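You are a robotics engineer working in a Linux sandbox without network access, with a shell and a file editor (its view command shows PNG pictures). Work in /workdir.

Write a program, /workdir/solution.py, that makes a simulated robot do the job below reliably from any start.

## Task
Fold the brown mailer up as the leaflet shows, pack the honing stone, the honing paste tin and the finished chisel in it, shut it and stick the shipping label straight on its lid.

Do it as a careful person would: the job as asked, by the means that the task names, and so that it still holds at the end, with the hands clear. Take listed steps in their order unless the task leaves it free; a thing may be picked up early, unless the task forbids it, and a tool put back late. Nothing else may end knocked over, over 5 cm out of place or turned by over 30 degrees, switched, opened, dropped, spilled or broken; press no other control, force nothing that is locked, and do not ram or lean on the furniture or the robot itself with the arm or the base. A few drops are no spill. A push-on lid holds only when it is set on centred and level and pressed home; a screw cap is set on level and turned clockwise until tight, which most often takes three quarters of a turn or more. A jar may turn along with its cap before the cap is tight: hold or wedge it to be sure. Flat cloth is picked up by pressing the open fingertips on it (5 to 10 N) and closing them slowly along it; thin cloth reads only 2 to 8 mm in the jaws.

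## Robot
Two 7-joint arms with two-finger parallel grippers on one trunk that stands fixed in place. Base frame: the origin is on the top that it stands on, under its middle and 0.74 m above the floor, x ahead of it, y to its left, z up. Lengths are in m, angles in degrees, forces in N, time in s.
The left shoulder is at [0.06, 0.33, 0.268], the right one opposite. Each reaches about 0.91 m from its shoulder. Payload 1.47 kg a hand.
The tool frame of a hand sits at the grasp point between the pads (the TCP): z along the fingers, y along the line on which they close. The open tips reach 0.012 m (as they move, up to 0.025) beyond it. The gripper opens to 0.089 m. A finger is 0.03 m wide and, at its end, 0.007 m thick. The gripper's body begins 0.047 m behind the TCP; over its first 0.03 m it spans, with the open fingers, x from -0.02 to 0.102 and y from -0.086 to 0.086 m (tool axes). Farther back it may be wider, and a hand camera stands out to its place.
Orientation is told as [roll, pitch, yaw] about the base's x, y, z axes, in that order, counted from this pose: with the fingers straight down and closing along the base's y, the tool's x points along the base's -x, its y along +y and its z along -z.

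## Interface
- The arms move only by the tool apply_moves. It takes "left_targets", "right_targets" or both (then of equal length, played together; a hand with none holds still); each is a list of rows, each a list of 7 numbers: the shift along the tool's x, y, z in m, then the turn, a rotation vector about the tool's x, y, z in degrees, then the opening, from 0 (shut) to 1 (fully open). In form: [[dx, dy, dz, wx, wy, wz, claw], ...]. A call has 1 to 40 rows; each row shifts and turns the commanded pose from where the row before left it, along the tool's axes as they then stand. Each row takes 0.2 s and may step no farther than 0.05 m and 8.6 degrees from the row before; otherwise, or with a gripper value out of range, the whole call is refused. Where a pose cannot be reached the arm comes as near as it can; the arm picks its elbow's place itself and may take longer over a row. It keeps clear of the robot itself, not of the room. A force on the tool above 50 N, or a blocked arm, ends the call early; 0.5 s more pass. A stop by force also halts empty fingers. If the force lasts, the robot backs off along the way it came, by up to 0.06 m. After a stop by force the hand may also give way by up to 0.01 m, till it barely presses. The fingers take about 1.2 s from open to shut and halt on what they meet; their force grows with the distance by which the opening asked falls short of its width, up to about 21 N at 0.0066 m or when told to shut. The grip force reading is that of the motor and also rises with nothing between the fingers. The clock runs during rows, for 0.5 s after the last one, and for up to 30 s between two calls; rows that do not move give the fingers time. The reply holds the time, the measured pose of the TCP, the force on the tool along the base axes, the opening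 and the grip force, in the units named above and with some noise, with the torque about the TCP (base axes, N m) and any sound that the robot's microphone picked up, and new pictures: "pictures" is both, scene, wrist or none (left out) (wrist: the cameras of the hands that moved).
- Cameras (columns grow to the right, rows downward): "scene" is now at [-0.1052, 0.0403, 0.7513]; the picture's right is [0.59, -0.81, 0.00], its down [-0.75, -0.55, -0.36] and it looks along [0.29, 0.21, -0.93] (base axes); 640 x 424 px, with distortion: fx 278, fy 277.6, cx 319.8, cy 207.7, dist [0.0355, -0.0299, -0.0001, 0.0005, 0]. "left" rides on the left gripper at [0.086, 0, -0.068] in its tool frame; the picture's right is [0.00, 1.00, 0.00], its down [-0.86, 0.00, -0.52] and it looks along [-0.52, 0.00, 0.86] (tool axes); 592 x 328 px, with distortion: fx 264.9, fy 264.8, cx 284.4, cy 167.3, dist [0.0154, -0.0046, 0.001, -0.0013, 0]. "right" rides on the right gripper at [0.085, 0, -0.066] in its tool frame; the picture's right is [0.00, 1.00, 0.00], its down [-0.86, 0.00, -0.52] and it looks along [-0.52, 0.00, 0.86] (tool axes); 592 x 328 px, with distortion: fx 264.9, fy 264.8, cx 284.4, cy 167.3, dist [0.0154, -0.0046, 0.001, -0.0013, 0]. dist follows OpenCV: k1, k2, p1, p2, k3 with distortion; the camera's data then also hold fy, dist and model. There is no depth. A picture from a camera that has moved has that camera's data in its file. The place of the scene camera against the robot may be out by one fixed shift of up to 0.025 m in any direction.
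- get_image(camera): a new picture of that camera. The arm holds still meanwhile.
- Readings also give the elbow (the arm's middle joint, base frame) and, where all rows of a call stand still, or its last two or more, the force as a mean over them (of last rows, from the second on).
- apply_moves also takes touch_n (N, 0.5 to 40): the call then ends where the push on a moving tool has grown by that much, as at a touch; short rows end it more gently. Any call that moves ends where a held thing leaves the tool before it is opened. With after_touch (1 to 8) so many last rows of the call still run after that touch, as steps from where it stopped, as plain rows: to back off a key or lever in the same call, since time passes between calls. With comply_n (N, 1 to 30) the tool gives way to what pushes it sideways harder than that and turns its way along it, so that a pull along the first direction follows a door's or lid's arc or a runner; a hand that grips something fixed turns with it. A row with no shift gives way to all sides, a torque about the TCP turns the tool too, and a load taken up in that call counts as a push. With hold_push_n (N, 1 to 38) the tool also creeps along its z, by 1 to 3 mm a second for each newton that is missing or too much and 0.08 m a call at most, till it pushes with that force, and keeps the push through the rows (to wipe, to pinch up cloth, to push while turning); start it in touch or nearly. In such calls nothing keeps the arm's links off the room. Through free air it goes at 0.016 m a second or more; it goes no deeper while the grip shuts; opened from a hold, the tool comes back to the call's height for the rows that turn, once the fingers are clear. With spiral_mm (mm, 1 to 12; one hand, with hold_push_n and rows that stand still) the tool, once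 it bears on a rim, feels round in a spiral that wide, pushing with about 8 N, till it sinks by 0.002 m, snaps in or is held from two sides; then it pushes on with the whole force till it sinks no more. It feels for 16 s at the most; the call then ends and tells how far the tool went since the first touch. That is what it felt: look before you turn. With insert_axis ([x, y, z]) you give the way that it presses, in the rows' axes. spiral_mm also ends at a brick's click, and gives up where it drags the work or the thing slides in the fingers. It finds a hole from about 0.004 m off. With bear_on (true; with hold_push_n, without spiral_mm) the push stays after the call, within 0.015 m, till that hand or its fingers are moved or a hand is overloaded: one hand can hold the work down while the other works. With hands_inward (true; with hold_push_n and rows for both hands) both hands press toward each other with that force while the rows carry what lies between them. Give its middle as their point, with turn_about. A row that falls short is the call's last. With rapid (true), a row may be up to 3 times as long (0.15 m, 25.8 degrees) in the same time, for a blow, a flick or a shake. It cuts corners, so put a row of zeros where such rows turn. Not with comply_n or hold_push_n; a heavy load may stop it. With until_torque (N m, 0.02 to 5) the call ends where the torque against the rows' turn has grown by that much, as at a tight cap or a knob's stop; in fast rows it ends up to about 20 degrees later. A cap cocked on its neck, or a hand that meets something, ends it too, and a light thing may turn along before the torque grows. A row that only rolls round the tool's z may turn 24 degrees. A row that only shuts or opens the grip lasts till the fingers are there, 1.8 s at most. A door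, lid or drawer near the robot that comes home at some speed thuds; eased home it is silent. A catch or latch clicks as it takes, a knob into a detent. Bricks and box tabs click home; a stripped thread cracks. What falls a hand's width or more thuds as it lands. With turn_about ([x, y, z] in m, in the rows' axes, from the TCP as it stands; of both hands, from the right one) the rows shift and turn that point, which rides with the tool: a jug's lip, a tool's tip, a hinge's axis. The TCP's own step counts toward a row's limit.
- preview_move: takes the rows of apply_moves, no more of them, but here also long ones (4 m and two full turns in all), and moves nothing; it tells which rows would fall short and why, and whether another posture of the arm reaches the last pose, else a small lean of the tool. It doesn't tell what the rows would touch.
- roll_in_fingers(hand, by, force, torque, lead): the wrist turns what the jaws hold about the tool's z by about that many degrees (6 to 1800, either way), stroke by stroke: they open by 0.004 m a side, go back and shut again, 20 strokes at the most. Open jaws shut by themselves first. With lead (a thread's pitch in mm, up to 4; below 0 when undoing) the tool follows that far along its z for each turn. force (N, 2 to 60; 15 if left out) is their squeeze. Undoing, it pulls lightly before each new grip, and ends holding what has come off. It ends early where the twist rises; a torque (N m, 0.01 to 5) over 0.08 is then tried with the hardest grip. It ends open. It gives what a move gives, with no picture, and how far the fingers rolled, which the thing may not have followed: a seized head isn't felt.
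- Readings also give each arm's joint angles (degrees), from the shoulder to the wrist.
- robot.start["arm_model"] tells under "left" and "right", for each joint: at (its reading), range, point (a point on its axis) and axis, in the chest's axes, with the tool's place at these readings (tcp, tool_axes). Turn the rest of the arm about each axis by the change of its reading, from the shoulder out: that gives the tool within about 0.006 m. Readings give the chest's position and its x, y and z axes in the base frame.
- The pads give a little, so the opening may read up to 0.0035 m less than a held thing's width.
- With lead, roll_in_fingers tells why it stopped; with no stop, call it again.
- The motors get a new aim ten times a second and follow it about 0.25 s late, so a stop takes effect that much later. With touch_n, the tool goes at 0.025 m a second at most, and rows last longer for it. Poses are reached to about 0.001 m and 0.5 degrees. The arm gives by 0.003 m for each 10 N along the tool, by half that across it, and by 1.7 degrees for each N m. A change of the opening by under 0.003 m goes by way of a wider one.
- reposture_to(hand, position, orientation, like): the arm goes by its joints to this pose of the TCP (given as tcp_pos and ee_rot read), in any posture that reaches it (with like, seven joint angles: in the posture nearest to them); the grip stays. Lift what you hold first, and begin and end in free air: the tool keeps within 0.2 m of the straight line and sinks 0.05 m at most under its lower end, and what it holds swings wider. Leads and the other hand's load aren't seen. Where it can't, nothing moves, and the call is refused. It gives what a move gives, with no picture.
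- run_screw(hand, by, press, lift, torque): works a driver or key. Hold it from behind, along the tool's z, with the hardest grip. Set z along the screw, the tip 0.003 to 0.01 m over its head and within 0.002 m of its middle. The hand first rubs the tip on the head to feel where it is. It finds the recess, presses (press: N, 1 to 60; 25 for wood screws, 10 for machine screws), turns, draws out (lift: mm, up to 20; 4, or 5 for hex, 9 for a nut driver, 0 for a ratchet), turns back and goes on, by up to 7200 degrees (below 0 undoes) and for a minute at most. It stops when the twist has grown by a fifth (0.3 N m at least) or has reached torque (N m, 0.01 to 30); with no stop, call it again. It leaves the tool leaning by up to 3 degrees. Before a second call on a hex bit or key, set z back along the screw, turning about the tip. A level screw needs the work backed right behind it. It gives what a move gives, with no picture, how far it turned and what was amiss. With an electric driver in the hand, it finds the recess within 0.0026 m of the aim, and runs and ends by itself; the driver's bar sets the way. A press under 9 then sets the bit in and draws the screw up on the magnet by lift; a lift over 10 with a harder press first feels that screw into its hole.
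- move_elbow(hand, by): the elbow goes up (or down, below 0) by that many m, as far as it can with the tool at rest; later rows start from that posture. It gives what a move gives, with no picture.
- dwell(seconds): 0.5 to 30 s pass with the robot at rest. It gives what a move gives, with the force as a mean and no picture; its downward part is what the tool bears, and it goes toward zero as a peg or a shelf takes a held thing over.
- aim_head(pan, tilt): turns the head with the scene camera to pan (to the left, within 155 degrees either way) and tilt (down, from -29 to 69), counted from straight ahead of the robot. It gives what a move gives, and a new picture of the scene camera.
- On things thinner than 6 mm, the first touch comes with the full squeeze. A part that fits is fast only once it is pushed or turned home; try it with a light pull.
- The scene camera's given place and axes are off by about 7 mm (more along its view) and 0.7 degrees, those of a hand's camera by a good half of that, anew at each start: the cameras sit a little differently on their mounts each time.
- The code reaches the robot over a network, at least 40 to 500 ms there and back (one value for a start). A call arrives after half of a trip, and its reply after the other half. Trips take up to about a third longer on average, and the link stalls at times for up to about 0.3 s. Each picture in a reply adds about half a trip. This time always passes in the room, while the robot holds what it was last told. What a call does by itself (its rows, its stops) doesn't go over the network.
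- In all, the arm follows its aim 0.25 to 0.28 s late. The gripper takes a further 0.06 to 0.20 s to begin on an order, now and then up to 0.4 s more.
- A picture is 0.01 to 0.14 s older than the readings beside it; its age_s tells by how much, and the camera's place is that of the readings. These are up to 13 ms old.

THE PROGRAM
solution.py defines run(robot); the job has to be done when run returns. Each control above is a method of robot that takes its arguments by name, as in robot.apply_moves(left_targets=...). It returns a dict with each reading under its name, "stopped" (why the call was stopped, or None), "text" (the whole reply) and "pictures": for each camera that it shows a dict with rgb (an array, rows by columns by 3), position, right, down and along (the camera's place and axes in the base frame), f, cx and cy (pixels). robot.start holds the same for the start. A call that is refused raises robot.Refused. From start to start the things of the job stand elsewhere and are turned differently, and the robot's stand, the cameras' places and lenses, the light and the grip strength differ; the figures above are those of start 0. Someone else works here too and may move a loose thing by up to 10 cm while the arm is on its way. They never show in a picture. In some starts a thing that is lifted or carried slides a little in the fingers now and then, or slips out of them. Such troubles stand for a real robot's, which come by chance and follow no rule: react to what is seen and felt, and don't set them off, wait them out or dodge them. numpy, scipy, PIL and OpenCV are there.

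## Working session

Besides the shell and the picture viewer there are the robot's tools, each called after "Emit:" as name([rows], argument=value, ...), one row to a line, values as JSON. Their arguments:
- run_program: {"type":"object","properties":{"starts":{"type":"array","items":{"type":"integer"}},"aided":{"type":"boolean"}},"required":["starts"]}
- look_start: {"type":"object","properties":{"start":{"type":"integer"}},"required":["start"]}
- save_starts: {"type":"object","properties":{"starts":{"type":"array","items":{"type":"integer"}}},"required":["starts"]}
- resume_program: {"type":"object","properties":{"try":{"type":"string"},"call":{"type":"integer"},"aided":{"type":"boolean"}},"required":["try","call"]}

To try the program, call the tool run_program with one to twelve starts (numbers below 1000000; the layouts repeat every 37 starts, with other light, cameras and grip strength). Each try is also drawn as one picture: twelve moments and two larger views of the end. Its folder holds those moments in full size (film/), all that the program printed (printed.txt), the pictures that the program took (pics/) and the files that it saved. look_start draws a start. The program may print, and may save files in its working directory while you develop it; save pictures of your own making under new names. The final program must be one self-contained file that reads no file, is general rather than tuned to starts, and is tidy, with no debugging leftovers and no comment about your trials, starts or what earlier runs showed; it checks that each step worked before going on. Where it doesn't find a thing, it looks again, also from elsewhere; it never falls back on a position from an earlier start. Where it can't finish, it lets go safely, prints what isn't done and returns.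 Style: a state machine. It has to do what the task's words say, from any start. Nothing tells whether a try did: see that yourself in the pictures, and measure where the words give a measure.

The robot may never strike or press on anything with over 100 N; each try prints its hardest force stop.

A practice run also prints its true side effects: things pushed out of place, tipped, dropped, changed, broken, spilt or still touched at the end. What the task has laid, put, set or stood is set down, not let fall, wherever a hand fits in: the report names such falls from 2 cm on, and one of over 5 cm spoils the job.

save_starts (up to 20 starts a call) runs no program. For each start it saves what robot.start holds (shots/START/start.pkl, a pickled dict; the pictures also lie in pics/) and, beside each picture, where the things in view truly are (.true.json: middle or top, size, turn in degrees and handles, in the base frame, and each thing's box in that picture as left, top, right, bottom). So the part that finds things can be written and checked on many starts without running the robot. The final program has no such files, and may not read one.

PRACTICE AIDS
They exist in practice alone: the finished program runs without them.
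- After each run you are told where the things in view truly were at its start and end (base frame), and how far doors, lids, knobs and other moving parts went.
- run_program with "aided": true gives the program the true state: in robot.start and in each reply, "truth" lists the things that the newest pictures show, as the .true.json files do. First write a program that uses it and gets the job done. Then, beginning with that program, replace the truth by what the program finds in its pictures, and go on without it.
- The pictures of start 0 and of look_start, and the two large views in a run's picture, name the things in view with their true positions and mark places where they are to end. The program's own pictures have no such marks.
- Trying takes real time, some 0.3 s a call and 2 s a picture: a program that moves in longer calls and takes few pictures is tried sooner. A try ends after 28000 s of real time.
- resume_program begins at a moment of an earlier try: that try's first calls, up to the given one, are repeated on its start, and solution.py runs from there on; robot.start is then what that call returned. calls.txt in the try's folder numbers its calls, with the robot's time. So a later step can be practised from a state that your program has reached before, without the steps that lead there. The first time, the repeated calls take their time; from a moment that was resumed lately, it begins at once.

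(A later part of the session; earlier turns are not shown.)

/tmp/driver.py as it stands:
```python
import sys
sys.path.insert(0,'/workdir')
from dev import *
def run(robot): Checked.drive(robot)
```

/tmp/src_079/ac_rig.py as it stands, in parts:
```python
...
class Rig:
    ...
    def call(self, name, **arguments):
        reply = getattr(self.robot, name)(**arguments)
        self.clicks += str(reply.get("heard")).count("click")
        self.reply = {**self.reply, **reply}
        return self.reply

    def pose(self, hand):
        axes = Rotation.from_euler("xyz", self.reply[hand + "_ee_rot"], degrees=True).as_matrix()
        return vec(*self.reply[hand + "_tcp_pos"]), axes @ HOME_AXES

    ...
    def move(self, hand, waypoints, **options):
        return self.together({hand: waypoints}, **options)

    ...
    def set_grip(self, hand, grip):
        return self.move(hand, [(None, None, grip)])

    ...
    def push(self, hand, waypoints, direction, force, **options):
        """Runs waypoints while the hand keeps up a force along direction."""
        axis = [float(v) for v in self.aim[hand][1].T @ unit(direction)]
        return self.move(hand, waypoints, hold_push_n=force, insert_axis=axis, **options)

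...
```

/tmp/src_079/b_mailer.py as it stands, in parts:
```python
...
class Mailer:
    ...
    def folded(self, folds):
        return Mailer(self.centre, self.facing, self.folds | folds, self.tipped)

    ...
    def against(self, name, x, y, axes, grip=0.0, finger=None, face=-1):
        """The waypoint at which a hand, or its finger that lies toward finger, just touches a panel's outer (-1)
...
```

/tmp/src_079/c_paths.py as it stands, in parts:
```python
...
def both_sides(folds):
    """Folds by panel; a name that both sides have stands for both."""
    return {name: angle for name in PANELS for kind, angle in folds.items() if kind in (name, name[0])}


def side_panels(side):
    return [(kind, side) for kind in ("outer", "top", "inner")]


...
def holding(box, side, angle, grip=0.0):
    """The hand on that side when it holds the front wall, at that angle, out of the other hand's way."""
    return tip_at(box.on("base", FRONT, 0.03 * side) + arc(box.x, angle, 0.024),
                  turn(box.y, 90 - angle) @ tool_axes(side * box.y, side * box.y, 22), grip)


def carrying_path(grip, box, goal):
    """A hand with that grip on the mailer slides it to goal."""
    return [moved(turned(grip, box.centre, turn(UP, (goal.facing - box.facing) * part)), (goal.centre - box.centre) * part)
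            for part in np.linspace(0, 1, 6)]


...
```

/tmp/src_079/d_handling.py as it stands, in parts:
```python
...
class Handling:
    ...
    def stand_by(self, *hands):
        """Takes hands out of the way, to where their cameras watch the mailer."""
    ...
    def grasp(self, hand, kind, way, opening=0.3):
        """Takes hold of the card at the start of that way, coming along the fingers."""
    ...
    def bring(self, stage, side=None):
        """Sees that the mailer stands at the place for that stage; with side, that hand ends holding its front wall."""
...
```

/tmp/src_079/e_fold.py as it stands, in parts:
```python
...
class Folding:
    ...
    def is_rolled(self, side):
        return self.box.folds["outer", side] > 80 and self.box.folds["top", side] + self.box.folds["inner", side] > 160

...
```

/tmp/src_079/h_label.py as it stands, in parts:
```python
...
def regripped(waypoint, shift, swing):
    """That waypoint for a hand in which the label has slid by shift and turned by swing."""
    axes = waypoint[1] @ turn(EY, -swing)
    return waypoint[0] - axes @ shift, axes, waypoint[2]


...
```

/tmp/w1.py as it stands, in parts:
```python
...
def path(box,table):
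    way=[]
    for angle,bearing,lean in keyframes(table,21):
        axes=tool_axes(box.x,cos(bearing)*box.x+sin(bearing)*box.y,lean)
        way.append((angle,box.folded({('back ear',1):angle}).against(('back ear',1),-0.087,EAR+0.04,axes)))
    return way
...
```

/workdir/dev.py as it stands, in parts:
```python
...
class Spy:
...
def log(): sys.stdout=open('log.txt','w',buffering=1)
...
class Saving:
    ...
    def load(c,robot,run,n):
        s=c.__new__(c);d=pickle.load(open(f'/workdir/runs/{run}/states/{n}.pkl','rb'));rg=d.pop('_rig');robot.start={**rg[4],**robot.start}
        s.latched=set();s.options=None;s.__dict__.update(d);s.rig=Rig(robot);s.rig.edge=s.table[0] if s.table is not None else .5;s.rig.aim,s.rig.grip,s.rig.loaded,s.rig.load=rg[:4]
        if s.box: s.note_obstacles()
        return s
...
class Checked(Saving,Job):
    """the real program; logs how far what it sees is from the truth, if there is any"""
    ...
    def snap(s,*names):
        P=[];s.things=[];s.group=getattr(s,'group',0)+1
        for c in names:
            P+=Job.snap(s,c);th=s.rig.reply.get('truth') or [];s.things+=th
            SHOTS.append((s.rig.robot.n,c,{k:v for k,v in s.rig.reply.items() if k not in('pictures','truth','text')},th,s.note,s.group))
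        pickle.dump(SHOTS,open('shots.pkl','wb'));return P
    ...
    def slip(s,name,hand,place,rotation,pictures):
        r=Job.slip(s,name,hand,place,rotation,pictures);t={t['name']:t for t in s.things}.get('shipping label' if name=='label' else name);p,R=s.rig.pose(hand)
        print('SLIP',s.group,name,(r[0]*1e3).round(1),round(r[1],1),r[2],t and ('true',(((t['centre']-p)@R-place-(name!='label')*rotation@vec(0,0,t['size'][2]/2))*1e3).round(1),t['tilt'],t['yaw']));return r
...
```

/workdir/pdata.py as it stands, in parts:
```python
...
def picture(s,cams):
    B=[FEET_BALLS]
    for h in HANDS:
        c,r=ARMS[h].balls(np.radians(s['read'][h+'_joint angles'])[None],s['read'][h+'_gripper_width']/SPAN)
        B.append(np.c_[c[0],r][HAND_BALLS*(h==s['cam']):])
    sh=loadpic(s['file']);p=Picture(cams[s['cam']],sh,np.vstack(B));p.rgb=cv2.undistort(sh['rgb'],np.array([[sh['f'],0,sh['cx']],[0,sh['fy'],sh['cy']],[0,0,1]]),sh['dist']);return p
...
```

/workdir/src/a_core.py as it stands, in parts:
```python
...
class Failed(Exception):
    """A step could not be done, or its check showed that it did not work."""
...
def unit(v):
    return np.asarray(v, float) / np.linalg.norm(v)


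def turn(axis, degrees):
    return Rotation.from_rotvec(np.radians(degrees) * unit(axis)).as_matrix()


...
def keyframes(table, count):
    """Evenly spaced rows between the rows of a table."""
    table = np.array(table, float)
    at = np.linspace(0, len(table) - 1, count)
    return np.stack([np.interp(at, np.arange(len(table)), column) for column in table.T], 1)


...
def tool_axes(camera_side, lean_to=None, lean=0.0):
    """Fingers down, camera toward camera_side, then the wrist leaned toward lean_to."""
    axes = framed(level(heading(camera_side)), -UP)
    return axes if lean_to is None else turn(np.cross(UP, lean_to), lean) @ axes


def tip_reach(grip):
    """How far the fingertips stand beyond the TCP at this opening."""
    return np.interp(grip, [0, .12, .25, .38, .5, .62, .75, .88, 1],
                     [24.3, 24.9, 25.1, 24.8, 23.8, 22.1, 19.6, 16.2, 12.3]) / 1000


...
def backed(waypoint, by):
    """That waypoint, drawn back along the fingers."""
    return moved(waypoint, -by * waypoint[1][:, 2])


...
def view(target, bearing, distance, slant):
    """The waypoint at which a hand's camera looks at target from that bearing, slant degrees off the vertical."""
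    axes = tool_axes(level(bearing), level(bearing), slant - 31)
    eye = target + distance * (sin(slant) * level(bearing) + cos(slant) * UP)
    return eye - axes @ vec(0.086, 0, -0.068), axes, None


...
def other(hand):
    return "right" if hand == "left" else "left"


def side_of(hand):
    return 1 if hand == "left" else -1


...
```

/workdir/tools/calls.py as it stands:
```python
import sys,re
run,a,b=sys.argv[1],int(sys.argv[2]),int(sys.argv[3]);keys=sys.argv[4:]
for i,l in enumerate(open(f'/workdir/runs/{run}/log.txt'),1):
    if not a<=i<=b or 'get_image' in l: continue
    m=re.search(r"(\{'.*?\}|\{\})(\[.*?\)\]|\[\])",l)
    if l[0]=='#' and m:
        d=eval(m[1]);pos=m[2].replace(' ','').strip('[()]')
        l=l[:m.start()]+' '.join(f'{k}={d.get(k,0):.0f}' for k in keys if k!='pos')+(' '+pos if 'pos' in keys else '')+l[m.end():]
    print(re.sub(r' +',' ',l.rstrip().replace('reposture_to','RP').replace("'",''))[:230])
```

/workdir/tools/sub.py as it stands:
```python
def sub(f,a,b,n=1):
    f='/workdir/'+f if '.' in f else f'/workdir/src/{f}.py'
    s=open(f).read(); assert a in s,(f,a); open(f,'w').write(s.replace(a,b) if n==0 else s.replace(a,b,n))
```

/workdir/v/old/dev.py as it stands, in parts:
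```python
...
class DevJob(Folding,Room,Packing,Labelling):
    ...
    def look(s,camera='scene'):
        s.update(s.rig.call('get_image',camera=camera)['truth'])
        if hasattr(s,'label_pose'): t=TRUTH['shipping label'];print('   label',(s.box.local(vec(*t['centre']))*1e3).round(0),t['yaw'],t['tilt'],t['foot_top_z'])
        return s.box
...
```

View /workdir/v/a.png

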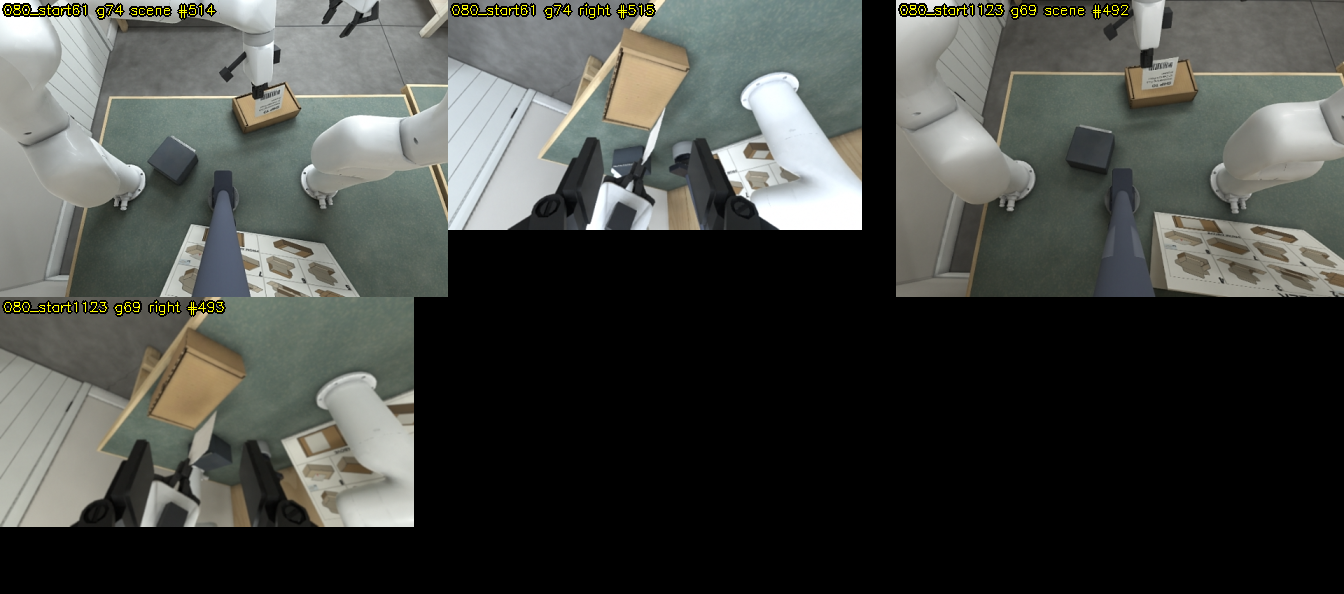

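```bash
cd /workdir; grep -n -A12 "^def view" src/*.py | cut -d- -f3- ; grep -n "holding(" src/*.py | cut -c1-200; grep -n -A22 "def clear_of" src/ac_rig.py | cut -d- -f2-; cat tools/sub.py; sed -n 1,129p src/k_job.py
```

```text
src/a_core.py:107:def view(target, bearing, distance, slant):
    """The waypoint at which a hand's camera looks at target from that bearing, slant degrees off the vertical."""
    axes = tool_axes(level(bearing), level(bearing), slant - 31)
    eye = target + distance * (sin(slant) * level(bearing) + cos(slant) * UP)
    return eye - axes @ vec(0.086, 0, -0.068), axes, None


def parked(hand):
    """Well out to its side, a hand looks down on that part of the table."""
    return view(vec(0.2, 0.48 * side_of(hand), 0), 25 * side_of(hand), 0.46, 38)


def hand_points(grip):
src/c_paths.py:80:def holding(box, side, angle, grip=0.0):
src/d_handling.py:90:            hand, carrying_path(holding(box, side_of(hand), 89), box, goal), self.rig.surroundings(self.feeder_points()), 0.02)[0].max())
src/d_handling.py:96:            self.grasp(hand, "front wall", carrying_path(holding(box, side_of(hand), box.folds["front"], 0.4), box, goal), 0.4)
src/f_room.py:39:    moments = [{far: holding(box, -side, 89), own: pose} for pose in [backed(back[0], 0.05), *back[::7], *front[::21]]]
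197:    def clear_of(self, hand, posture, pose):
        """The nearest pose above or behind this one in which the hand has room all round, and its posture."""
        options = []
        for direction in (UP, -pose[1][:, 2], unit(UP + 2 * side_of(hand) * EY)):
            poses = [pose] + [(pose[0] + by * direction, *pose[1:]) for by in np.arange(0.015, 0.22, 0.015)]
            (postures,), (reached,) = self.arms[hand].follow(posture[None], poses)
            gaps = np.minimum(*(self.gaps(hand, postures[1:], grip) for grip in (pose[2], self.grip[hand])))
            fit = np.logical_and.accumulate(reached & (gaps >= np.minimum(gaps[0] - 0.002, LEAST_GAPS + 0.004)).all(1))
            room = np.where(fit, np.minimum(gaps - MARGINS, 0.005) @ vec(0.5, 1, 0.5, 0) - 0.0004 * np.arange(len(gaps)), -1)
            end = room.argmax()
            options.append((room[end] + 3 * gaps[:end + 1, 1].min(), poses[end], postures[end + 1]))
        return max(options, key=lambda option: option[0])[1:]

    def way_between(self, hand, first, last, margins, bound=np.inf):
        """Postures from first to last, with room for the arm on the straight way from each to the next, and with the
        hand no farther ahead than bound; or None. Trees of such ways are grown from both ends till they meet."""
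        arm, ends = self.arms[hand], np.array([first, last])
        end_places, end_gaps = arm.chain(ends)[0], self.gaps(hand, ends, self.grip[hand])

        def farthest(a, b):
            """How far the arm gets on the way from a to b."""
            postures = np.linspace(a, b, int(np.abs(b - a) @ JOINT_WEIGHTS) + 3)
            places = arm.chain(postures)[0]
def sub(f,a,b,n=1):
    f='/workdir/'+f if '.' in f else f'/workdir/src/{f}.py'
    s=open(f).read(); assert a in s,(f,a); open(f,'w').write(s.replace(a,b) if n==0 else s.replace(a,b,n))


# ---------------------------------------------------------------- the job

MOST_TRIES = 6                      # at any one step


class Job(Handling, Seeing, Room, Folding, Packing, Labelling):
    """A state machine: what is seen and felt of the mailer and the things decides the next step."""

    def __init__(self, robot):
        self.rig = Rig(robot)
        self.box = self.label = self.feeder = self.taken = self.options = None
        self.latched = set()                # sides whose tabs were heard to click home
        self.table = vec(0.5, -0.8, 0.8)    # its front edge, right end and left end
        self.items, self.packed = {}, {}    # things on the table; places of those in the tray
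        self.busy, self.cameras, self.places, self.zones, self.settled, self.tries = {}, {}, {}, {}, {}, {}
        self.costs = {}  #DEBUG
        self.label_state, self.try_number = "on its feeder", 1

    def begin(self, name):
        pass

    def stages_left(self):
        """The stages from the one that is due on. What is folded tells how far the work has come."""
        folds, stages = self.box.folds, list(STAGES)
        ears = np.array([[folds[name, side] >= EAR_SET for name in ("front ear", "back ear")] for side in SIDES])
        if all(self.is_rolled(side) for side in SIDES):
            done = [True] * 6 + [folds["wing", 1] >= WING_SET, folds["wing", -1] >= WING_SET, folds["tuck"] >= 38]
        elif any(self.is_rolled(side) for side in SIDES):
            done = [True] * 5
        else:
            done = [*(ears.any() | (vec(folds["back"], folds["front"], folds["back"]) > (12, 78, 45))), *ears.all(1)]
        return stages[-1:] if folds["lid"] >= 80 else stages[(done + [False]).index(False):]

    def next_step(self):
        """The step that is due, with its arguments, or None when the job is done."""
        if not self.places:
            return (self.survey,)
        if self.box.tipped:
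            return (self.right_mailer,)
        for name in ITEMS:
            if name not in self.items and name not in self.packed:
                return self.search, name
        folds, stages = self.box.folds, self.stages_left()
        if len(stages) > 1 and not any(self.holds(hand, "side wall") for hand in HANDS):
            name = self.in_the_way(stages)
            if name:
                return self.shift_aside, name
        stage = stages[0]
        if stage == "lift":
            return (self.raise_front_wall if folds["front"] < 35 else self.start_back_wall,)
        if stage in ("front", "back"):
            return (self.crease_front_wall if stage == "front" else self.raise_back_wall,)
        if stage == "sides":
            first = self.places[stage][1]
            return self.fold_side, -first if self.is_rolled(first) else first
        if stage == "tuck":
            return (self.fold_tuck,)
        if stage[0] == "ears":
            return self.fold_ears, stage[1]
        if stage[0] == "wing":
            loose = [side for side in SIDES if side not in self.latched and ("seat_side", side) not in self.tries]
            return (self.seat_side, loose[0]) if loose else (self.fold_wing, stage[1])
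        if folds["lid"] < 80 and self.label_state != "in hand":
            for name in ITEMS:
                if name not in self.packed:
                    blocked = name == CHISEL and self.packed[STONE][0] > -0.034 and self.tries.get(("push_stone_back",), 0) < 2
                    return (self.push_stone_back,) if blocked else (self.pack, name)
            return (self.shut,)
        step = {"on its feeder": self.take_label, "in hand": self.lay_label, "laid": self.press_label}.get(self.label_state)
        return step and (step,)

    def run(self):
        while step := self.next_step():
            name = (step[0].__name__, *step[1:])
            self.try_number = self.tries[name] = self.tries.get(name, 0) + 1
            if self.try_number > MOST_TRIES:
                print("gave up at the step:", *name)
                break
            self.begin(name)
            if trouble := self.attempt(*step):
                self.recover(trouble)
        if self.label_state == "in hand":
            self.attempt(self.return_label)
        self.free_hands()
        for part in self.undone():
            print("not done:", part)

    def attempt(self, action, *arguments):
        """Gives the trouble that ended the action, if there was any."""
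        try:
            action(*arguments)
        except (Failed, self.rig.robot.Refused) as trouble:
            print("trouble:", trouble)
            for hand in HANDS:
                self.rig.resync(hand)
            return trouble
        return None

    def free_hands(self):
        """Each hand lets go, the one that holds the work last, and gets out of the way."""
        for hand in list(reversed(self.busy)):
            if self.busy[hand][0] in ITEMS:
                self.attempt(self.put_back, hand)
            self.attempt(self.let_go, hand)
        for hand in [hand for hand in HANDS if self.attempt(self.stand_by, hand)]:
            self.attempt(self.stand_by, hand)

    def recover(self, trouble):
        self.free_hands()
        if self.places and self.attempt(self.observe, {}):
            self.attempt(self.search_mailer)
        if self.places and isinstance(trouble, NoWay):
            self.change_place()

    def undone(self):
        """What the task asks for and is not so."""
        if not self.places:
            return ["everything"]
        done = {"folding the mailer up": len(self.stages_left()) == 1}
        done |= {"packing the " + name: name in self.packed for name in ITEMS}
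        done |= {"shutting the lid": self.box.folds["lid"] >= 80, "sticking the label on": self.label_state == "pressed",
                 "getting the label straight": self.label_state != "pressed" or abs(self.label[1] - self.box.facing) < 8}
        return [part for part in done if not done[part]]


def run(robot):
    Job(robot).run()
```

```bash
cd /workdir; cat > /tmp/ed.py <<'EOF'
import sys; sys.path.insert(0,'/workdir/tools')
from sub import sub
sub('c_paths','''SIDE_X = 0.014                      # where along a side wall the fingers work
''','''SIDE_X = 0.014                      # where along a side wall the fingers work
FRONT_HELD, BACK_HELD = 88, 86      # lower, a wall's ear blocks a side's top; past upright, the wall itself does
''')
sub('e_fold','''BACK_HELD = 86                      # lower, the back wall's ear blocks a side's top; upright, the wall itself does
''','')
sub('c_paths','''def holding(box, side, angle, grip=0.0):
    """The hand on that side when it holds the front wall, at that angle, out of the other hand's way."""
''','''def holding(box, side, angle=FRONT_HELD, grip=0.0):
    """The hand on that side when it holds the front wall out of the other hand's way. A creased wall stays at the
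    angle at which it was held."""
''')
sub('d_handling','holding(box, side_of(hand), 89)','holding(box, side_of(hand))')
sub('f_room','holding(box, -side, 89)','holding(box, -side)')
sub('d_handling','''            self.grasp(hand, "front wall", carrying_path(holding(box, side_of(hand), box.folds["front"], 0.4), box, goal), 0.4)
''','''            angle = FRONT_HELD if box.folds["front"] > 78 else box.folds["front"]
            self.grasp(hand, "front wall", carrying_path(holding(box, side_of(hand), angle, 0.4), box, goal), 0.4)
''')
sub('c_paths','''def side_path(box, side):
    """The inner finger lifts the side, lays it over the ears and rolls its end down, while the outer one backs the wall."""
    way, inward, names = [], -side * box.y, side_panels(side)
''','''def raising_path(box, side):
    """The inner finger lifts the side and lays it over the ears."""
    way, inward, names = [], -side * box.y, side_panels(side)
''')
sub('c_paths','''grip, inward))
    for down, reach, lean in keyframes(''','''grip, inward))
    return way


def curled_path(box, side):
    """A side that has sprung out stays curled: it is taken between the fingers, and the outer one sets it upright."""
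    name, outward = ("outer", side), side * box.y
    way = [box.folded({name: angle}).against(name, SIDE_X, side * (SIDE + 0.038), tool_axes(box.x, outward, min(50, 112 - angle)), 0.6, outward)
           for angle in np.linspace(min(box.folds[name], 90) - 3, 90, 10)]
    return [backed(way[0], 0.03), *way]


def side_path(box, side):
    """The side is upright at the eleventh waypoint. Then the inner finger rolls its end down, while the outer one backs the wall."""
    curled, inward = box.folds["top", side] + box.folds["inner", side] > 80, -side * box.y
    way = (curled_path if curled else raising_path)(box, side)
    for down, reach, lean in keyframes(''')
sub('e_fold','''            box, clicks = self.look(), self.rig.clicks
''','''            box, clicks = self.look(), self.rig.clicks
            if not self.is_rolled(side):
                raise Failed("a side has sprung open")
''')
sub('h_label','''        place, axes = rig.pose(hand)
        pictures = [picture for picture in self.snap("scene", helper) if abs(unit(picture.eye - place) @ axes[:, 1]) > 0.2]
        shift, swing, seen = self.slip("label", hand, vec(-CORNER, 0, tip_reach(0) + BITE + BEND), turn(EX, 90), pictures)
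        if seen and (np.linalg.norm(shift) > 0.005 or abs(swing) > 4):
            way = [regripped(pose, shift, swing) for pose in way]
''','''        if slid := self.label_slip(hand):
            way = [regripped(pose, *slid) for pose in way]
''')
sub('h_label','''    def lay_label(self):
''','''    def label_slip(self, hand):
        """How far the label has slid and turned in the fingers, if it has. What seems so from afar is checked from near by."""
        (place, axes), middle = self.rig.pose(hand), vec(-CORNER, 0, tip_reach(0) + BITE + BEND)

        def beyond(least_shift, least_swing):
            pictures = [picture for picture in self.snap("scene", other(hand)) if abs(unit(picture.eye - place) @ axes[:, 1]) > 0.2]
            shift, swing, seen = self.slip("label", hand, middle, turn(EX, 90), pictures)
            return (shift, swing) if seen and (np.linalg.norm(shift) > least_shift or abs(swing) > least_swing) else None

        if not beyond(0.005, 3):
            return None
        for bearing in (140, 125, 45):
            with contextlib.suppress(NoWay):
                self.go(other(hand), view(place + axes @ middle, self.box.facing - bearing * side_of(hand), 0.26, 55))
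                slid = beyond(0.005, 3)
                self.stand_by(other(hand))
                return slid
        return beyond(0.008, 6)

    def lay_label(self):
''')
EOF
python /tmp/ed.py; grep -n "side_path" src/*.py | cut -c1-160; grep -n "lay_label" runs/080_start{61,1123,1116,1131}/log.txt | grep STEP
cat > solution.py <<'EOF'
import sys
sys.path.insert(0,'/workdir')
from dev import *
def run(robot):
    log()
    j=Checked.load(Spy(robot),'080_start1112',335);rig=j.rig
    j.bring('sides',-1);j.stand_by('right');j.look()
    j.steps=2;j.run()
EOF
```

```text
src/c_paths.py:137:def side_path(box, side):
src/e_fold.py:187:        way = side_path(box, side)
src/e_fold.py:202:        way = side_path(box, side)
src/f_room.py:21:                    lid_back_path(box.folded({"back": 84}), side)[::4] + [under_side(box, side)] + side_path(box, side)[18::18]]
src/f_room.py:22:        moments += [{own: on_side_wall(box, side), far: pose} for pose in [under_side(box, -side)] + side_path(box, -side)[18::18]]
runs/080_start61/log.txt:604:STEP ('lay_label',) after call 508
runs/080_start1123/log.txt:579:STEP ('lay_label',) after call 487
runs/080_start1116/log.txt:600:STEP ('lay_label',) after call 508
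runs/080_start1131/log.txt:638:STEP ('lay_label',) after call 541
```

Emit:
resume_program(try="080_start1112", call=335, aided=true)

```text
start 1112: the program ran to its end; ended at 736 s after 104 calls; force stops 0; side effects: none; picture: runs/082_start1112/film.png
truly, at the start (base frame, m): brown mailer middle [0.287, 0.176, 0.002], turned 71.0 degrees; honing stone middle [0.407, -0.16, 0.009], turned -162.0 degrees; brown mailer inside top [0.283, 0.177, 0.003], turned 71.0 degrees; honing paste tin middle [0.166, -0.189, 0.009], turned 15.0 degrees; finished chisel middle [0.121, -0.09, 0.01], turned -174.0 degrees; shipping label middle [0.138, 0.534, 0.075], turned 94.0 degrees; brown mailer left front ear middle [0.329, 0.021, 0.002], turned to -0.0 degrees (shut 90.0, open 0.0); brown mailer right inner wall middle [0.356, 0.373, 0.002], turned to 0.0 degrees (shut 90.0, open 0.0); brown mailer right wall top middle [0.345, 0.341, 0.002], turned to 0.0 degrees (shut 90.0, open 0.0); brown mailer front wall middle [0.374, 0.145, 0.002], turned to 0.0 degrees (shut 90.0, open 0.0); brown mailer right outer wall middle [0.333, 0.308, 0.002], turned to 0.0 degrees (shut 90.0, open 0.0); brown mailer right front ear middle [0.417, 0.27, 0.002], turned to -0.0 degrees (shut 90.0, open 0.0); brown mailer left wall top middle [0.229, 0.011, 0.002], turned to 0.0 degrees (shut 90.0, open 0.0); brown mailer left outer wall middle [0.24, 0.044, 0.002], turned to 0.0 degrees (shut 90.0, open 0.0); brown mailer left inner wall middle [0.217, -0.021, 0.002], turned to 0.0 degrees (shut 90.0, open 0.0); brown mailer right back ear middle [0.244, 0.331, 0.002], turned to 0.0 degrees (shut 90.0, open 0.0)
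truly, at the end (base frame, m): brown mailer middle [0.395, 0.16, 0.002], turned 90.0 degrees; honing stone middle [0.361, -0.203, 0.009], turned -180.0 degrees; brown mailer inside top [0.391, 0.16, 0.003], turned 90.0 degrees; honing paste tin middle [0.166, -0.189, 0.009], turned 15.0 degrees; finished chisel middle [0.338, 0.495, 0.01], turned 0.0 degrees; shipping label middle [0.138, 0.534, 0.075], turned 94.0 degrees; brown mailer right lid wing middle [0.342, 0.258, 0.129], turned to 89.7 degrees (shut 90.0, open 0.0); brown mailer left lid wing middle [0.318, 0.04, 0.124], turned to 1.0 degrees (shut 90.0, open 0.0); brown mailer right inner wall middle [0.396, 0.286, 0.066], turned to 71.1 degrees (shut 90.0, open 0.0); brown mailer left wall top middle [0.395, 0.055, 0.065], turned to 81.1 degrees (shut 90.0, open 0.0); brown mailer tuck flap middle [0.301, 0.161, 0.209], turned to -1.1 degrees (shut 90.0, open 0.0); brown mailer right wall top middle [0.396, 0.314, 0.049], turned to 38.8 degrees (shut 90.0, open 0.0); brown mailer right front ear middle [0.43, 0.265, 0.032], turned to 89.0 degrees (shut 90.0, open 0.0); brown mailer left outer wall middle [0.395, 0.052, 0.033], turned to 89.6 degrees (shut 90.0, open 0.0); brown mailer left inner wall middle [0.395, 0.059, 0.035], turned to 98.2 degrees (shut 90.0, open 0.0); brown mailer lid middle [0.318, 0.161, 0.123], turned to -6.8 degrees (shut 90.0, open 0.0)
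truly, parts that move: brown mailer left front ear turns from 90 (shut) to 0 (open) degrees: -0 at the start, -36.5 to 168.1 on the way, 89.5 at the end; brown mailer right inner wall turns from 90 (shut) to 0 (open) degrees: 0 at the start, 0 to 119.5 on the way, 71.1 at the end; brown mailer right wall top turns from 90 (shut) to 0 (open) degrees: 0 at the start, 0 to 72.1 on the way, 38.8 at the end; brown mailer front wall turns from 90 (shut) to 0 (open) degrees: 0 at the start, 0 to 91.9 on the way, 89.8 at the end; brown mailer right outer wall turns from 90 (shut) to 0 (open) degrees: 0 at the start, 0 to 90.4 on the way, 51.8 at the end; brown mailer right front ear turns from 90 (shut) to 0 (open) degrees: -0 at the start, -36.5 to 165.5 on the way, 89 at the end; brown mailer left wall top turns from 90 (shut) to 0 (open) degrees: 0 at the start, -0.5 to 92.1 on the way, 81.1 at the end; brown mailer left outer wall turns from 90 (shut) to 0 (open) degrees: 0 at the start, -0.4 to 90.4 on the way, 89.6 at the end
calls 104 cpu 10 not done: folding the mailer up | not done: packing the honing stone | not done: packing the honing paste tin | not done: packing the finished chisel | not done: shutting the lid | not done: sticking the label on
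```

```bash
cd /workdir; d=$(ls -dt runs/* | head -1); echo $d; python tools/calls.py $(basename $d) 0 80 front back +outer "+wall top" +inner | cut -c1-200; tail -3 $d/printed.txt | cut -c1-300
```

```text
runs/082_start1112
LOOK 44 0.6s ( 1.9,-0.8, 0.2) +t:52/39 +i:57/71 {}
#4 580s swing:172<travel:163 RP r[456.5 107.7 115.7] F=[-0.4, 0.7, -1.0] w=26.3 front=91 back=86 +outer=0 +wall top=0 +inner=71
#5 582s travel:165<go:44 r[457. 108. 85.6] F=[-0.4, 0.6, -0.5] w=35.1 front=91 back=86 +outer=0 +wall top=0 +inner=71
#6 585s grasp:60<bring:97 r[456.7 121.6 48.7] F=[-0.2, -0.4, -0.4] w=35.1 front=91 back=86 +outer=0 +wall top=0 +inner=71
#7 586s set_grip:132<grasp:62 r[457.2 121.2 48.3] F=[-0.5, 0.7, 0.1] w=2.5 front=91 back=86 +outer=0 +wall top=0 +inner=71
LOOK 45 0.4s ( 0.6,-0.3, 0.5) +i:57/71 {}
#11 590s set_grip:132<let_go:20 r[457.2 121.3 49.2] F=[0.1, 0.2, 0.5] w=35.8 front=91 back=86 +outer=0 +wall top=0 +inner=71
#12 591s withdraw:139<let_go:22 r[457.2 94.8 114.3] F=[0.1, 0.5, -0.1] w=35.8 front=91 back=86 +outer=0 +wall top=0 +inner=71
#13 593s swing:172<travel:163 RP r[500.9 2.9 308.2] F=[-0.1, -0.9, 0.7] w=35.8 front=0 back=0 +outer=51 +wall top=39 +inner=71
LOOK 46 0.4s ( 0.7,-0.6,-0.0) +t:50/39 +i:58/71 {}
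STEP (fold_side, 1) after call 351
LOOK 47 0.4s ( 0.6,-0.6,-0.0) +t:49/39 +i:60/71 {}
#20 599s swing:172<travel:163 RP l[461.4 216. 130.8] F=[-0.1, 0.8, -0.5] w=0.0 front=91 back=86 +outer=51 +wall top=39 +inner=71
#21 601s travel:165<go:44 l[461.5 216.7 86.2] F=[-0.1, 1.1, 0.8] w=36.1 front=91 back=86 +outer=51 +wall top=39 +inner=71
#22 604s grasp:60<bring:97 l[457.2 200.5 46.7] F=[0.7, -0.2, 0.2] w=36.1 front=91 back=86 +outer=51 +wall top=39 +inner=71
#23 606s set_grip:132<grasp:62 l[457.3 200.8 46.6] F=[-0.6, -0.2, -0.6] w=2.9 front=90 back=86 +outer=51 +wall top=39 +inner=71
LOOK 48 0.4s (-1.7,-0.8,-0.4) +t:48/39 +i:59/71 {}
#27 609s set_grip:132<let_go:20 l[457.3 200.8 46.5] F=[0.2, 0.5, -0.7] w=35.8 front=90 back=86 +outer=51 +wall top=0 +inner=71
#28 610s withdraw:139<let_go:22 l[459.1 227.6 112.8] F=[-0.2, 0.2, -0.5] w=35.8 front=90 back=86 +outer=51 +wall top=0 +inner=71
#29 611s travel:158<stand_by:36 l[460.4 227.8 126.8] F=[0.0, -0.5, -0.4] w=35.8 front=90 back=86 +outer=51 +wall top=0 +inner=71
#30 613s swing:172<travel:163 RP l[498.1 322.6 306.9] F=[-0.1, -1.0, -0.7] w=35.8 front=0 back=0 +outer=51 +wall top=0 +inner=71
LOOK 49 0.5s ( 0.7,-0.9, 0.1) +t:48/39 +i:61/71 {}
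#34 617s swing:172<travel:163 RP r[410.2 57.4 120.8] F=[0.3, 0.1, 0.0] w=35.8 front=90 back=86 +outer=0 +wall top=0 +inner=0
#35 618s travel:165<go:44 r[409.3 55.2 78.8] F=[-0.4, 1.3, 0.0] w=30.8 front=90 back=86 +outer=0 +wall top=0 +inner=0
#36 621s grasp:60<fold_side:181 r[410.8 57.7 37.1] F=[-0.3, -0.2, -0.5] w=30.8 front=90 back=86 +outer=0 +wall top=0 +inner=0
#37 622s set_grip:132<grasp:62 r[410.7 57.6 37. ] F=[0.1, -0.1, -0.8] w=9.5 front=90 back=86 +outer=0 +wall top=0 +inner=0
#38 626s swing:172<travel:163 RP l[410.5 342.9 101.9] F=[-0.2, 0.5, -0.1] w=35.8 front=90 back=0 +outer=51 +wall top=39 +inner=71
#39 627s travel:165<go:44 l[411.7 321.2 83.7] F=[0.8, 0.1, 0.0] w=52.9 front=0 back=0 +outer=51 +wall top=39 +inner=71
#40 630s fold_side:199<act:110 l[412.5 256.2 70.3] F=[-1.3, 1.9, -0.8] w=53.3 front=90 back=0 +outer=89 +wall top=39 +inner=71
LOOK 50 0.9s (-0.1,-2.6,-0.2) +t:49/39 +i:63/71 {+o: 87, +t: 49, +i: 63}
#44 637s fold_side:203<act:110 l[412.8 254.7 39.3] F=[-0.2, 5.1, 3.5] w=32.7 r[410.7 56.5 36.7] F=[-0.1, -3.1, -0.1] w=9.5 front=90 back=0 +outer=90 +wall top=54 +inner=102
#45 640s fold_side:206<act:110 l[411.8 265.2 38.7] F=[-0.8, 3.3, 7.4] w=9.3 r[410.7 55.1 36.8] F=[-1.2, -6.2, 1.9] w=9.5 front=90 back=0 +outer=90 +wall top=60 +inner=120
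#46 641s set_grip:132<stroke_home:232 l[410.8 265.1 36.6] F=[1.5, 3.5, 2.3] w=13.6 r[410.5 57.2 36.7] F=[-1.0, -3.3, 1.0] w=9.5 front=90 back=0 +outer=90 +wall top=60 +inner=116
#47 642s stroke_home:233<fold_side:215 l[409.5 266. 46.3] F=[0.3, 3.8, -3.6] w=13.6 r[410.7 57.9 38.3] F=[-1.5, -4.3, 2.5] w=9.8 front=90 back=0 +outer=90 +wall top=60 +inner=116
#48 644s set_grip:132<stroke_home:234 l[409.3 266.8 46.5] F=[1.5, 5.9, -4.3] w=10.2 r[410.9 57.5 38.3] F=[-1.7, -5.2, 3.1] w=9.8 front=90 back=0 +outer=90 +wall top=60 +inner=119
#49 646s stroke_home:235<fold_side:215 l[411.1 266.3 36.5] F=[0.4, 5.1, 2.1] w=9.4 r[410.7 56.4 36.9] F=[-1.0, -5.2, 1.1] w=9.1 front=90 back=0 +outer=90 +wall top=61 +inner=119
#50 648s set_grip:132<stroke_home:232 l[411. 265.2 36.5] F=[1.0, 2.9, 0.8] w=13.0 r[410.5 57.1 36.8] F=[0.0, -3.6, 0.5] w=9.1 front=90 back=0 +outer=90 +wall top=61 +inner=115
#51 650s stroke_home:233<fold_side:215 l[410.2 266.9 47.3] F=[1.5, 3.9, -2.7] w=13.6 r[410.8 58.3 38.4] F=[-0.8, -2.8, 2.6] w=9.6 front=90 back=0 +outer=90 +wall top=60 +inner=115
#52 651s set_grip:132<stroke_home:234 l[410. 267.3 46.6] F=[0.4, 5.7, -0.3] w=10.0 r[410.9 57.7 38.7] F=[-1.6, -5.0, 3.5] w=9.6 front=90 back=0 +outer=90 +wall top=61 +inner=119
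#53 654s stroke_home:235<fold_side:215 l[411.4 267.1 36.8] F=[-0.6, 4.3, 3.2] w=9.1 r[410.5 56.8 36.8] F=[-0.3, -4.5, 0.1] w=9.1 front=90 back=0 +outer=90 +wall top=61 +inner=118
#54 656s set_grip:132<stroke_home:232 l[411.1 265.9 36.5] F=[-0.7, 2.1, 0.8] w=13.4 r[410.5 57.6 36.9] F=[-0.2, -3.3, 0.7] w=9.1 front=90 back=0 +outer=90 +wall top=61 +inner=114
#55 657s stroke_home:233<fold_side:215 l[411.5 266.8 48. ] F=[-0.2, -0.3, -1.9] w=13.4 front=90 back=0 +outer=90 +wall top=60 +inner=116
#56 658s set_grip:132<stroke_home:234 l[411.3 267.4 48.7] F=[0.0, 2.3, 0.7] w=9.6 r[410.9 57.5 37.5] F=[-0.1, -1.9, 2.6] w=9.4 front=90 back=0 +outer=90 +wall top=60 +inner=119
#57 661s stroke_home:235<fold_side:215 l[412.7 266.5 42.4] F=[-4.9, 6.4, 12.0] w=9.3 r[411.1 56.8 36.7] F=[0.2, -3.8, 1.6] w=9.4 front=90 back=0 +outer=90 +wall top=62 +inner=118
#58 662s set_grip:132<stroke_home:239 l[411.6 265.4 38.6] F=[-0.5, 2.4, 2.2] w=13.4 r[410.5 57.3 36.8] F=[1.3, -2.7, -1.0] w=9.4 front=90 back=0 +outer=90 +wall top=61 +inner=114
#59 663s stroke_home:240<fold_side:215 l[412.2 265.6 37.4] F=[-1.0, 2.8, 3.0] w=13.4 front=90 back=0 +outer=90 +wall top=61 +inner=114
#60 665s set_grip:132<stroke_home:241 l[412. 266.9 37. ] F=[-0.6, 5.4, 3.0] w=9.1 r[410.8 56.9 36.8] F=[0.3, -3.8, 0.2] w=9.4 front=90 back=0 +outer=90 +wall top=61 +inner=118
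LOOK 51 0.9s ( 0.0,-3.4, 0.1) +t:76/61 +i:103/118 {+t: 76, +i: 103}
STEP (fold_wing, 1) after call 398
#64 669s set_grip:132<let_go:20 l[412.1 264.8 37. ] F=[-0.1, 0.7, 2.9] w=9.1 r[410.1 57.6 37. ] F=[-0.3, 0.0, 0.5] w=71.2 front=90 back=86 +outer=90 +wall top=61 +inner=118
#65 670s withdraw:139<let_go:22 l[412.1 264.8 37. ] F=[-0.4, 1.1, 3.2] w=9.1 r[410.3 57.7 106.5] F=[0.0, -1.0, 0.2] w=71.2 front=90 back=0 +outer=90 +wall top=61 +inner=118
LOOK 52 0.9s ( 0.2,-4.8,-0.1) +t:76/61 +i:104/118 {}
#69 674s swing:172<travel:163 RP l[412.1 264.8 37. ] F=[-0.5, 0.4, 4.9] w=9.1 r[408.6 46.3 122.6] F=[0.5, -0.1, 0.4] w=71.2 front=0 back=0 +outer=90 +wall top=61 +inner=118
calls 104 cpu 10 not done: folding the mailer up | not done: packing the honing stone | not done: packing the honing paste tin | not done: packing the finished chisel | not done: shutting the lid | not done: sticking the label on
```

```bash
cd /workdir; cat > solution.py <<'EOF'
import sys
sys.path.insert(0,'/workdir')
from dev import *
def run(robot):
    log()
    rig=Rig(Spy(robot));hand='left';rig.grip={h:0 for h in HANDS}
    place=rig.aim[hand][0]
    for force in (24,36):
        rig.set_grip(hand,0.2)
        rig.move(hand,[(place+0.022*UP,)],step=0.005)
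        rig.set_grip(hand,0)
        for k in range(3): rig.push(hand,STILL*3,-UP,force)
        rig.call('get_image',camera='left')
    rig.set_grip(hand,0.14)
    rig.move(hand,[(place,)])
    rig.set_grip(hand,0)
EOF
```

```text
(no output)
```

Emit:
resume_program(try="080_start1112", call=264, aided=true)

```text
start 1112: the program ran to its end; ended at 494 s after 17 calls; force stops 0; side effects: pk box left back ear is still touched; pk box right side is still touched; pk box right inner is still touched; picture: runs/083_start1112/film.png
truly, at the start (base frame, m): brown mailer middle [0.287, 0.176, 0.002], turned 71.0 degrees; honing stone middle [0.407, -0.16, 0.009], turned -162.0 degrees; brown mailer inside top [0.283, 0.177, 0.003], turned 71.0 degrees; honing paste tin middle [0.166, -0.189, 0.009], turned 15.0 degrees; finished chisel middle [0.121, -0.09, 0.01], turned -174.0 degrees; shipping label middle [0.138, 0.534, 0.075], turned 94.0 degrees; brown mailer left front ear middle [0.329, 0.021, 0.002], turned to -0.0 degrees (shut 90.0, open 0.0); brown mailer right inner wall middle [0.356, 0.373, 0.002], turned to 0.0 degrees (shut 90.0, open 0.0); brown mailer right wall top middle [0.345, 0.341, 0.002], turned to 0.0 degrees (shut 90.0, open 0.0); brown mailer front wall middle [0.374, 0.145, 0.002], turned to 0.0 degrees (shut 90.0, open 0.0); brown mailer right outer wall middle [0.333, 0.308, 0.002], turned to 0.0 degrees (shut 90.0, open 0.0); brown mailer right front ear middle [0.417, 0.27, 0.002], turned to -0.0 degrees (shut 90.0, open 0.0); brown mailer left wall top middle [0.229, 0.011, 0.002], turned to 0.0 degrees (shut 90.0, open 0.0); brown mailer left outer wall middle [0.24, 0.044, 0.002], turned to 0.0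 degrees (shut 90.0, open 0.0); brown mailer left inner wall middle [0.217, -0.021, 0.002], turned to 0.0 degrees (shut 90.0, open 0.0); brown mailer right back ear middle [0.244, 0.331, 0.002], turned to 0.0 degrees (shut 90.0, open 0.0)
truly, at the end (base frame, m): brown mailer middle [0.378, 0.161, 0.005], turned 95.0 degrees; honing stone middle [0.361, -0.203, 0.009], turned -180.0 degrees; brown mailer inside top [0.374, 0.16, 0.006], turned 95.0 degrees; honing paste tin middle [0.166, -0.189, 0.009], turned 15.0 degrees; finished chisel middle [0.338, 0.495, 0.01], turned 0.0 degrees; shipping label middle [0.138, 0.534, 0.075], turned 94.0 degrees; brown mailer right outer wall middle [0.368, 0.268, 0.036], turned to 90.3 degrees (shut 90.0, open 0.0); brown mailer right inner wall middle [0.368, 0.262, 0.04], turned to 117.1 degrees (shut 90.0, open 0.0); brown mailer right front ear middle [0.401, 0.268, 0.034], turned to 89.8 degrees (shut 90.0, open 0.0); brown mailer left back ear middle [0.351, 0.051, 0.037], turned to 86.4 degrees (shut 90.0, open 0.0); brown mailer right wall top middle [0.368, 0.265, 0.069], turned to 62.7 degrees (shut 90.0, open 0.0); brown mailer left front ear middle [0.421, 0.059, 0.034], turned to 88.8 degrees (shut 90.0, open 0.0); brown mailer left outer wall middle [0.391, 0.021, 0.005], turned to 0.4 degrees (shut 90.0, open 0.0); brown mailer left wall top middle [0.394, -0.013, 0.005], turned to 1.1 degrees (shut 90.0, open 0.0); brown mailer left lid wing middle [0.303, 0.033, 0.125], turned to 1.2 degrees (shut 90.0, open 0.0); brown mailer left inner wall middle [0.397, -0.047, 0.006], turned to 1.0 degrees (shut 90.0, open 0.0)
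truly, parts that move: brown mailer left front ear turns from 90 (shut) to 0 (open) degrees: -0 at the start, -36.5 to 168.1 on the way, 88.8 at the end; brown mailer right inner wall turns from 90 (shut) to 0 (open) degrees: 0 at the start, 0 to 119.7 on the way, 117.1 at the end; brown mailer right wall top turns from 90 (shut) to 0 (open) degrees: 0 at the start, 0 to 72.1 on the way, 62.7 at the end; brown mailer front wall turns from 90 (shut) to 0 (open) degrees: 0 at the start, 0 to 91.9 on the way, 91.3 at the end; brown mailer right outer wall turns from 90 (shut) to 0 (open) degrees: 0 at the start, 0 to 90.4 on the way, 90.3 at the end; brown mailer right front ear turns from 90 (shut) to 0 (open) degrees: -0 at the start, -36.5 to 165.5 on the way, 89.8 at the end; brown mailer left wall top turns from 90 (shut) to 0 (open) degrees: 0 at the start, -0.5 to 1.3 on the way, 1.1 at the end; brown mailer left outer wall turns from 90 (shut) to 0 (open) degrees: 0 at the start, -0.4 to 7.4 on the way, 0.4 at the end
```

```bash
cd /workdir; d=$(ls -dt runs/* | head -1); echo $d; python tools/calls.py $(basename $d) 0 80 front back +outer "+wall top" +inner pos | cut -c1-220; tail -3 $d/printed.txt | cut -c1-300
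```

```text
runs/083_start1112
#1 470s set_grip:132 l[382.9 265.4 36.2] F=[-0.9, -1.6, 0.3] w=17.5 front=0 back=0 +outer=90 +wall top=62 +inner=110 0.379,0.163,0.003],96.0,1
#2 472s l[383.4 266.5 58.4] F=[0.3, -1.0, -2.0] w=18.1 front=0 back=0 +outer=90 +wall top=57 +inner=111 0.377,0.164,0.007],96.0,2
#3 474s set_grip:132 l[384.3 267.6 58.4] F=[1.7, 1.9, 0.5] w=9.2 r[370.2 52. 45.2] F=[-1.3, -2.8, 0.3] w=3.3 front=0 back=0 +outer=90 +wall top=60 +inner=119 0.377,0.162,0.007],96.0,2
#4 475s push:281 l[386.8 266.7 51. ] F=[-3.7, 2.2, 19.7] w=9.2 r[369.8 51.8 44.1] F=[-2.7, -3.2, 0.7] w=3.3 front=0 back=0 +outer=90 +wall top=61 +inner=119 0.377,0.16,0.003],95.0,1
#5 477s push:281 l[387. 266.7 51. ] F=[-5.4, 1.7, 21.6] w=9.2 r[370.2 51.8 44.2] F=[-2.6, -2.9, -0.5] w=3.3 front=0 back=0 +outer=90 +wall top=61 +inner=118 0.377,0.16,0.003],95.0,1
#6 478s push:281 l[387.1 266.7 51. ] F=[-4.7, 2.8, 23.0] w=9.2 r[370.6 51.6 44.5] F=[-1.9, -2.5, 0.0] w=3.3 front=0 back=0 +outer=90 +wall top=61 +inner=118 0.378,0.16,0.003],95.0,1
#8 481s set_grip:132 l[388. 267.4 51.6] F=[0.0, -1.0, 0.3] w=18.7 r[371.3 53.4 45.5] F=[0.7, 2.8, 0.5] w=2.9 front=0 back=0 +outer=90 +wall top=60 +inner=110 0.378,0.163,0.003],96.0,1
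#9 483s l[378.5 266.3 48. ] F=[0.9, 1.6, 0.0] w=18.8 front=0 back=0 +outer=90 +wall top=59 +inner=110 0.374,0.163,0.004],98.0,0
#10 485s set_grip:132 l[379.9 267.5 48.1] F=[3.7, 6.0, 0.2] w=9.6 r[368.8 51.2 44.3] F=[-2.8, -5.6, 0.7] w=3.1 front=0 back=0 +outer=90 +wall top=60 +inner=120 0.374,0.161,0.004],97.0,0
#11 486s push:281 l[382.1 266.8 45.2] F=[-10.9, 7.0, 37.5] w=9.6 r[369.2 51.3 43.6] F=[-2.6, -5.1, -0.4] w=3.1 front=0 back=0 +outer=90 +wall top=63 +inner=117 0.375,0.16,0.002],96.0,0
#12 488s push:281 l[382.3 266.8 45. ] F=[-8.4, 6.9, 35.0] w=9.6 r[369.2 51.3 43.7] F=[-3.1, -4.2, -0.4] w=3.1 front=0 back=0 +outer=90 +wall top=64 +inner=116 0.375,0.16,0.002],96.0,0
#13 489s push:281 l[382.8 266.9 44.7] F=[-8.8, 6.9, 34.8] w=9.6 r[369.3 51.3 43.7] F=[-2.4, -5.2, -0.6] w=3.1 front=0 back=0 +outer=90 +wall top=65 +inner=115 0.375,0.16,0.002],96.0,0
#15 491s set_grip:132 l[379.6 266.1 32.2] F=[1.1, 2.2, 0.3] w=13.6 r[370.6 52.4 44.8] F=[-1.9, -2.2, -0.8] w=3.1 front=0 back=0 +outer=90 +wall top=63 +inner=114 0.377,0.162,0.003],96.0,1
#16 492s l[381.3 266.6 35. ] F=[0.1, 2.6, -1.6] w=13.6 front=0 back=0 +outer=90 +wall top=63 +inner=114 0.378,0.162,0.004],96.0,0
#17 494s set_grip:132 l[382.1 266.6 35.1] F=[1.5, 3.8, -0.6] w=9.6 r[370.6 51.9 45. ] F=[-1.5, -2.7, 0.6] w=3.1 front=0 back=0 +outer=90 +wall top=63 +inner=117 0.378,0.161,0.005],95.0,0
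```

```bash
cd /workdir; cat > /tmp/ed.py <<'EOF'
import sys; sys.path.insert(0,'/workdir/tools')
from sub import sub
sub('c_paths','''    """The hand on that side when it holds the front wall out of the other hand's way. A creased wall stays at the
    angle at which it was held."""
''','''    """The hand on that side when it holds the front wall, at that angle, out of the other hand's way."""
''')
sub('c_paths','''def back_path(box, side):
''','''def easing_path(box, side):
    """From within, the same finger takes the creased wall back to just short of upright, where it stays."""
    return [box.folded({"front": angle}).against("front", FRONT + 0.05, 0.06 * side, tool_axes(box.x), face=1)
            for angle in (105, FRONT_HELD, FRONT_HELD, FRONT_HELD, 100)]


def back_path(box, side):
''')
sub('e_fold','''        self.look(both_sides({"front": 90, "front ear": -34}))
''','''        box = self.look(both_sides({"front": 90, "front ear": -34}))
        way = easing_path(box, side)
        self.reach(hand, "wall", way)
        rig.move(hand, way, step=0.005)
        self.stand_by(hand)
        self.look({"front": min(box.folds["front"], FRONT_HELD)})
''')
EOF
python /tmp/ed.py; cp /tmp/driver.py solution.py; echo '{"1112":["080_start1112",108,6]}' > resume.json
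```

```text
(no output)
```

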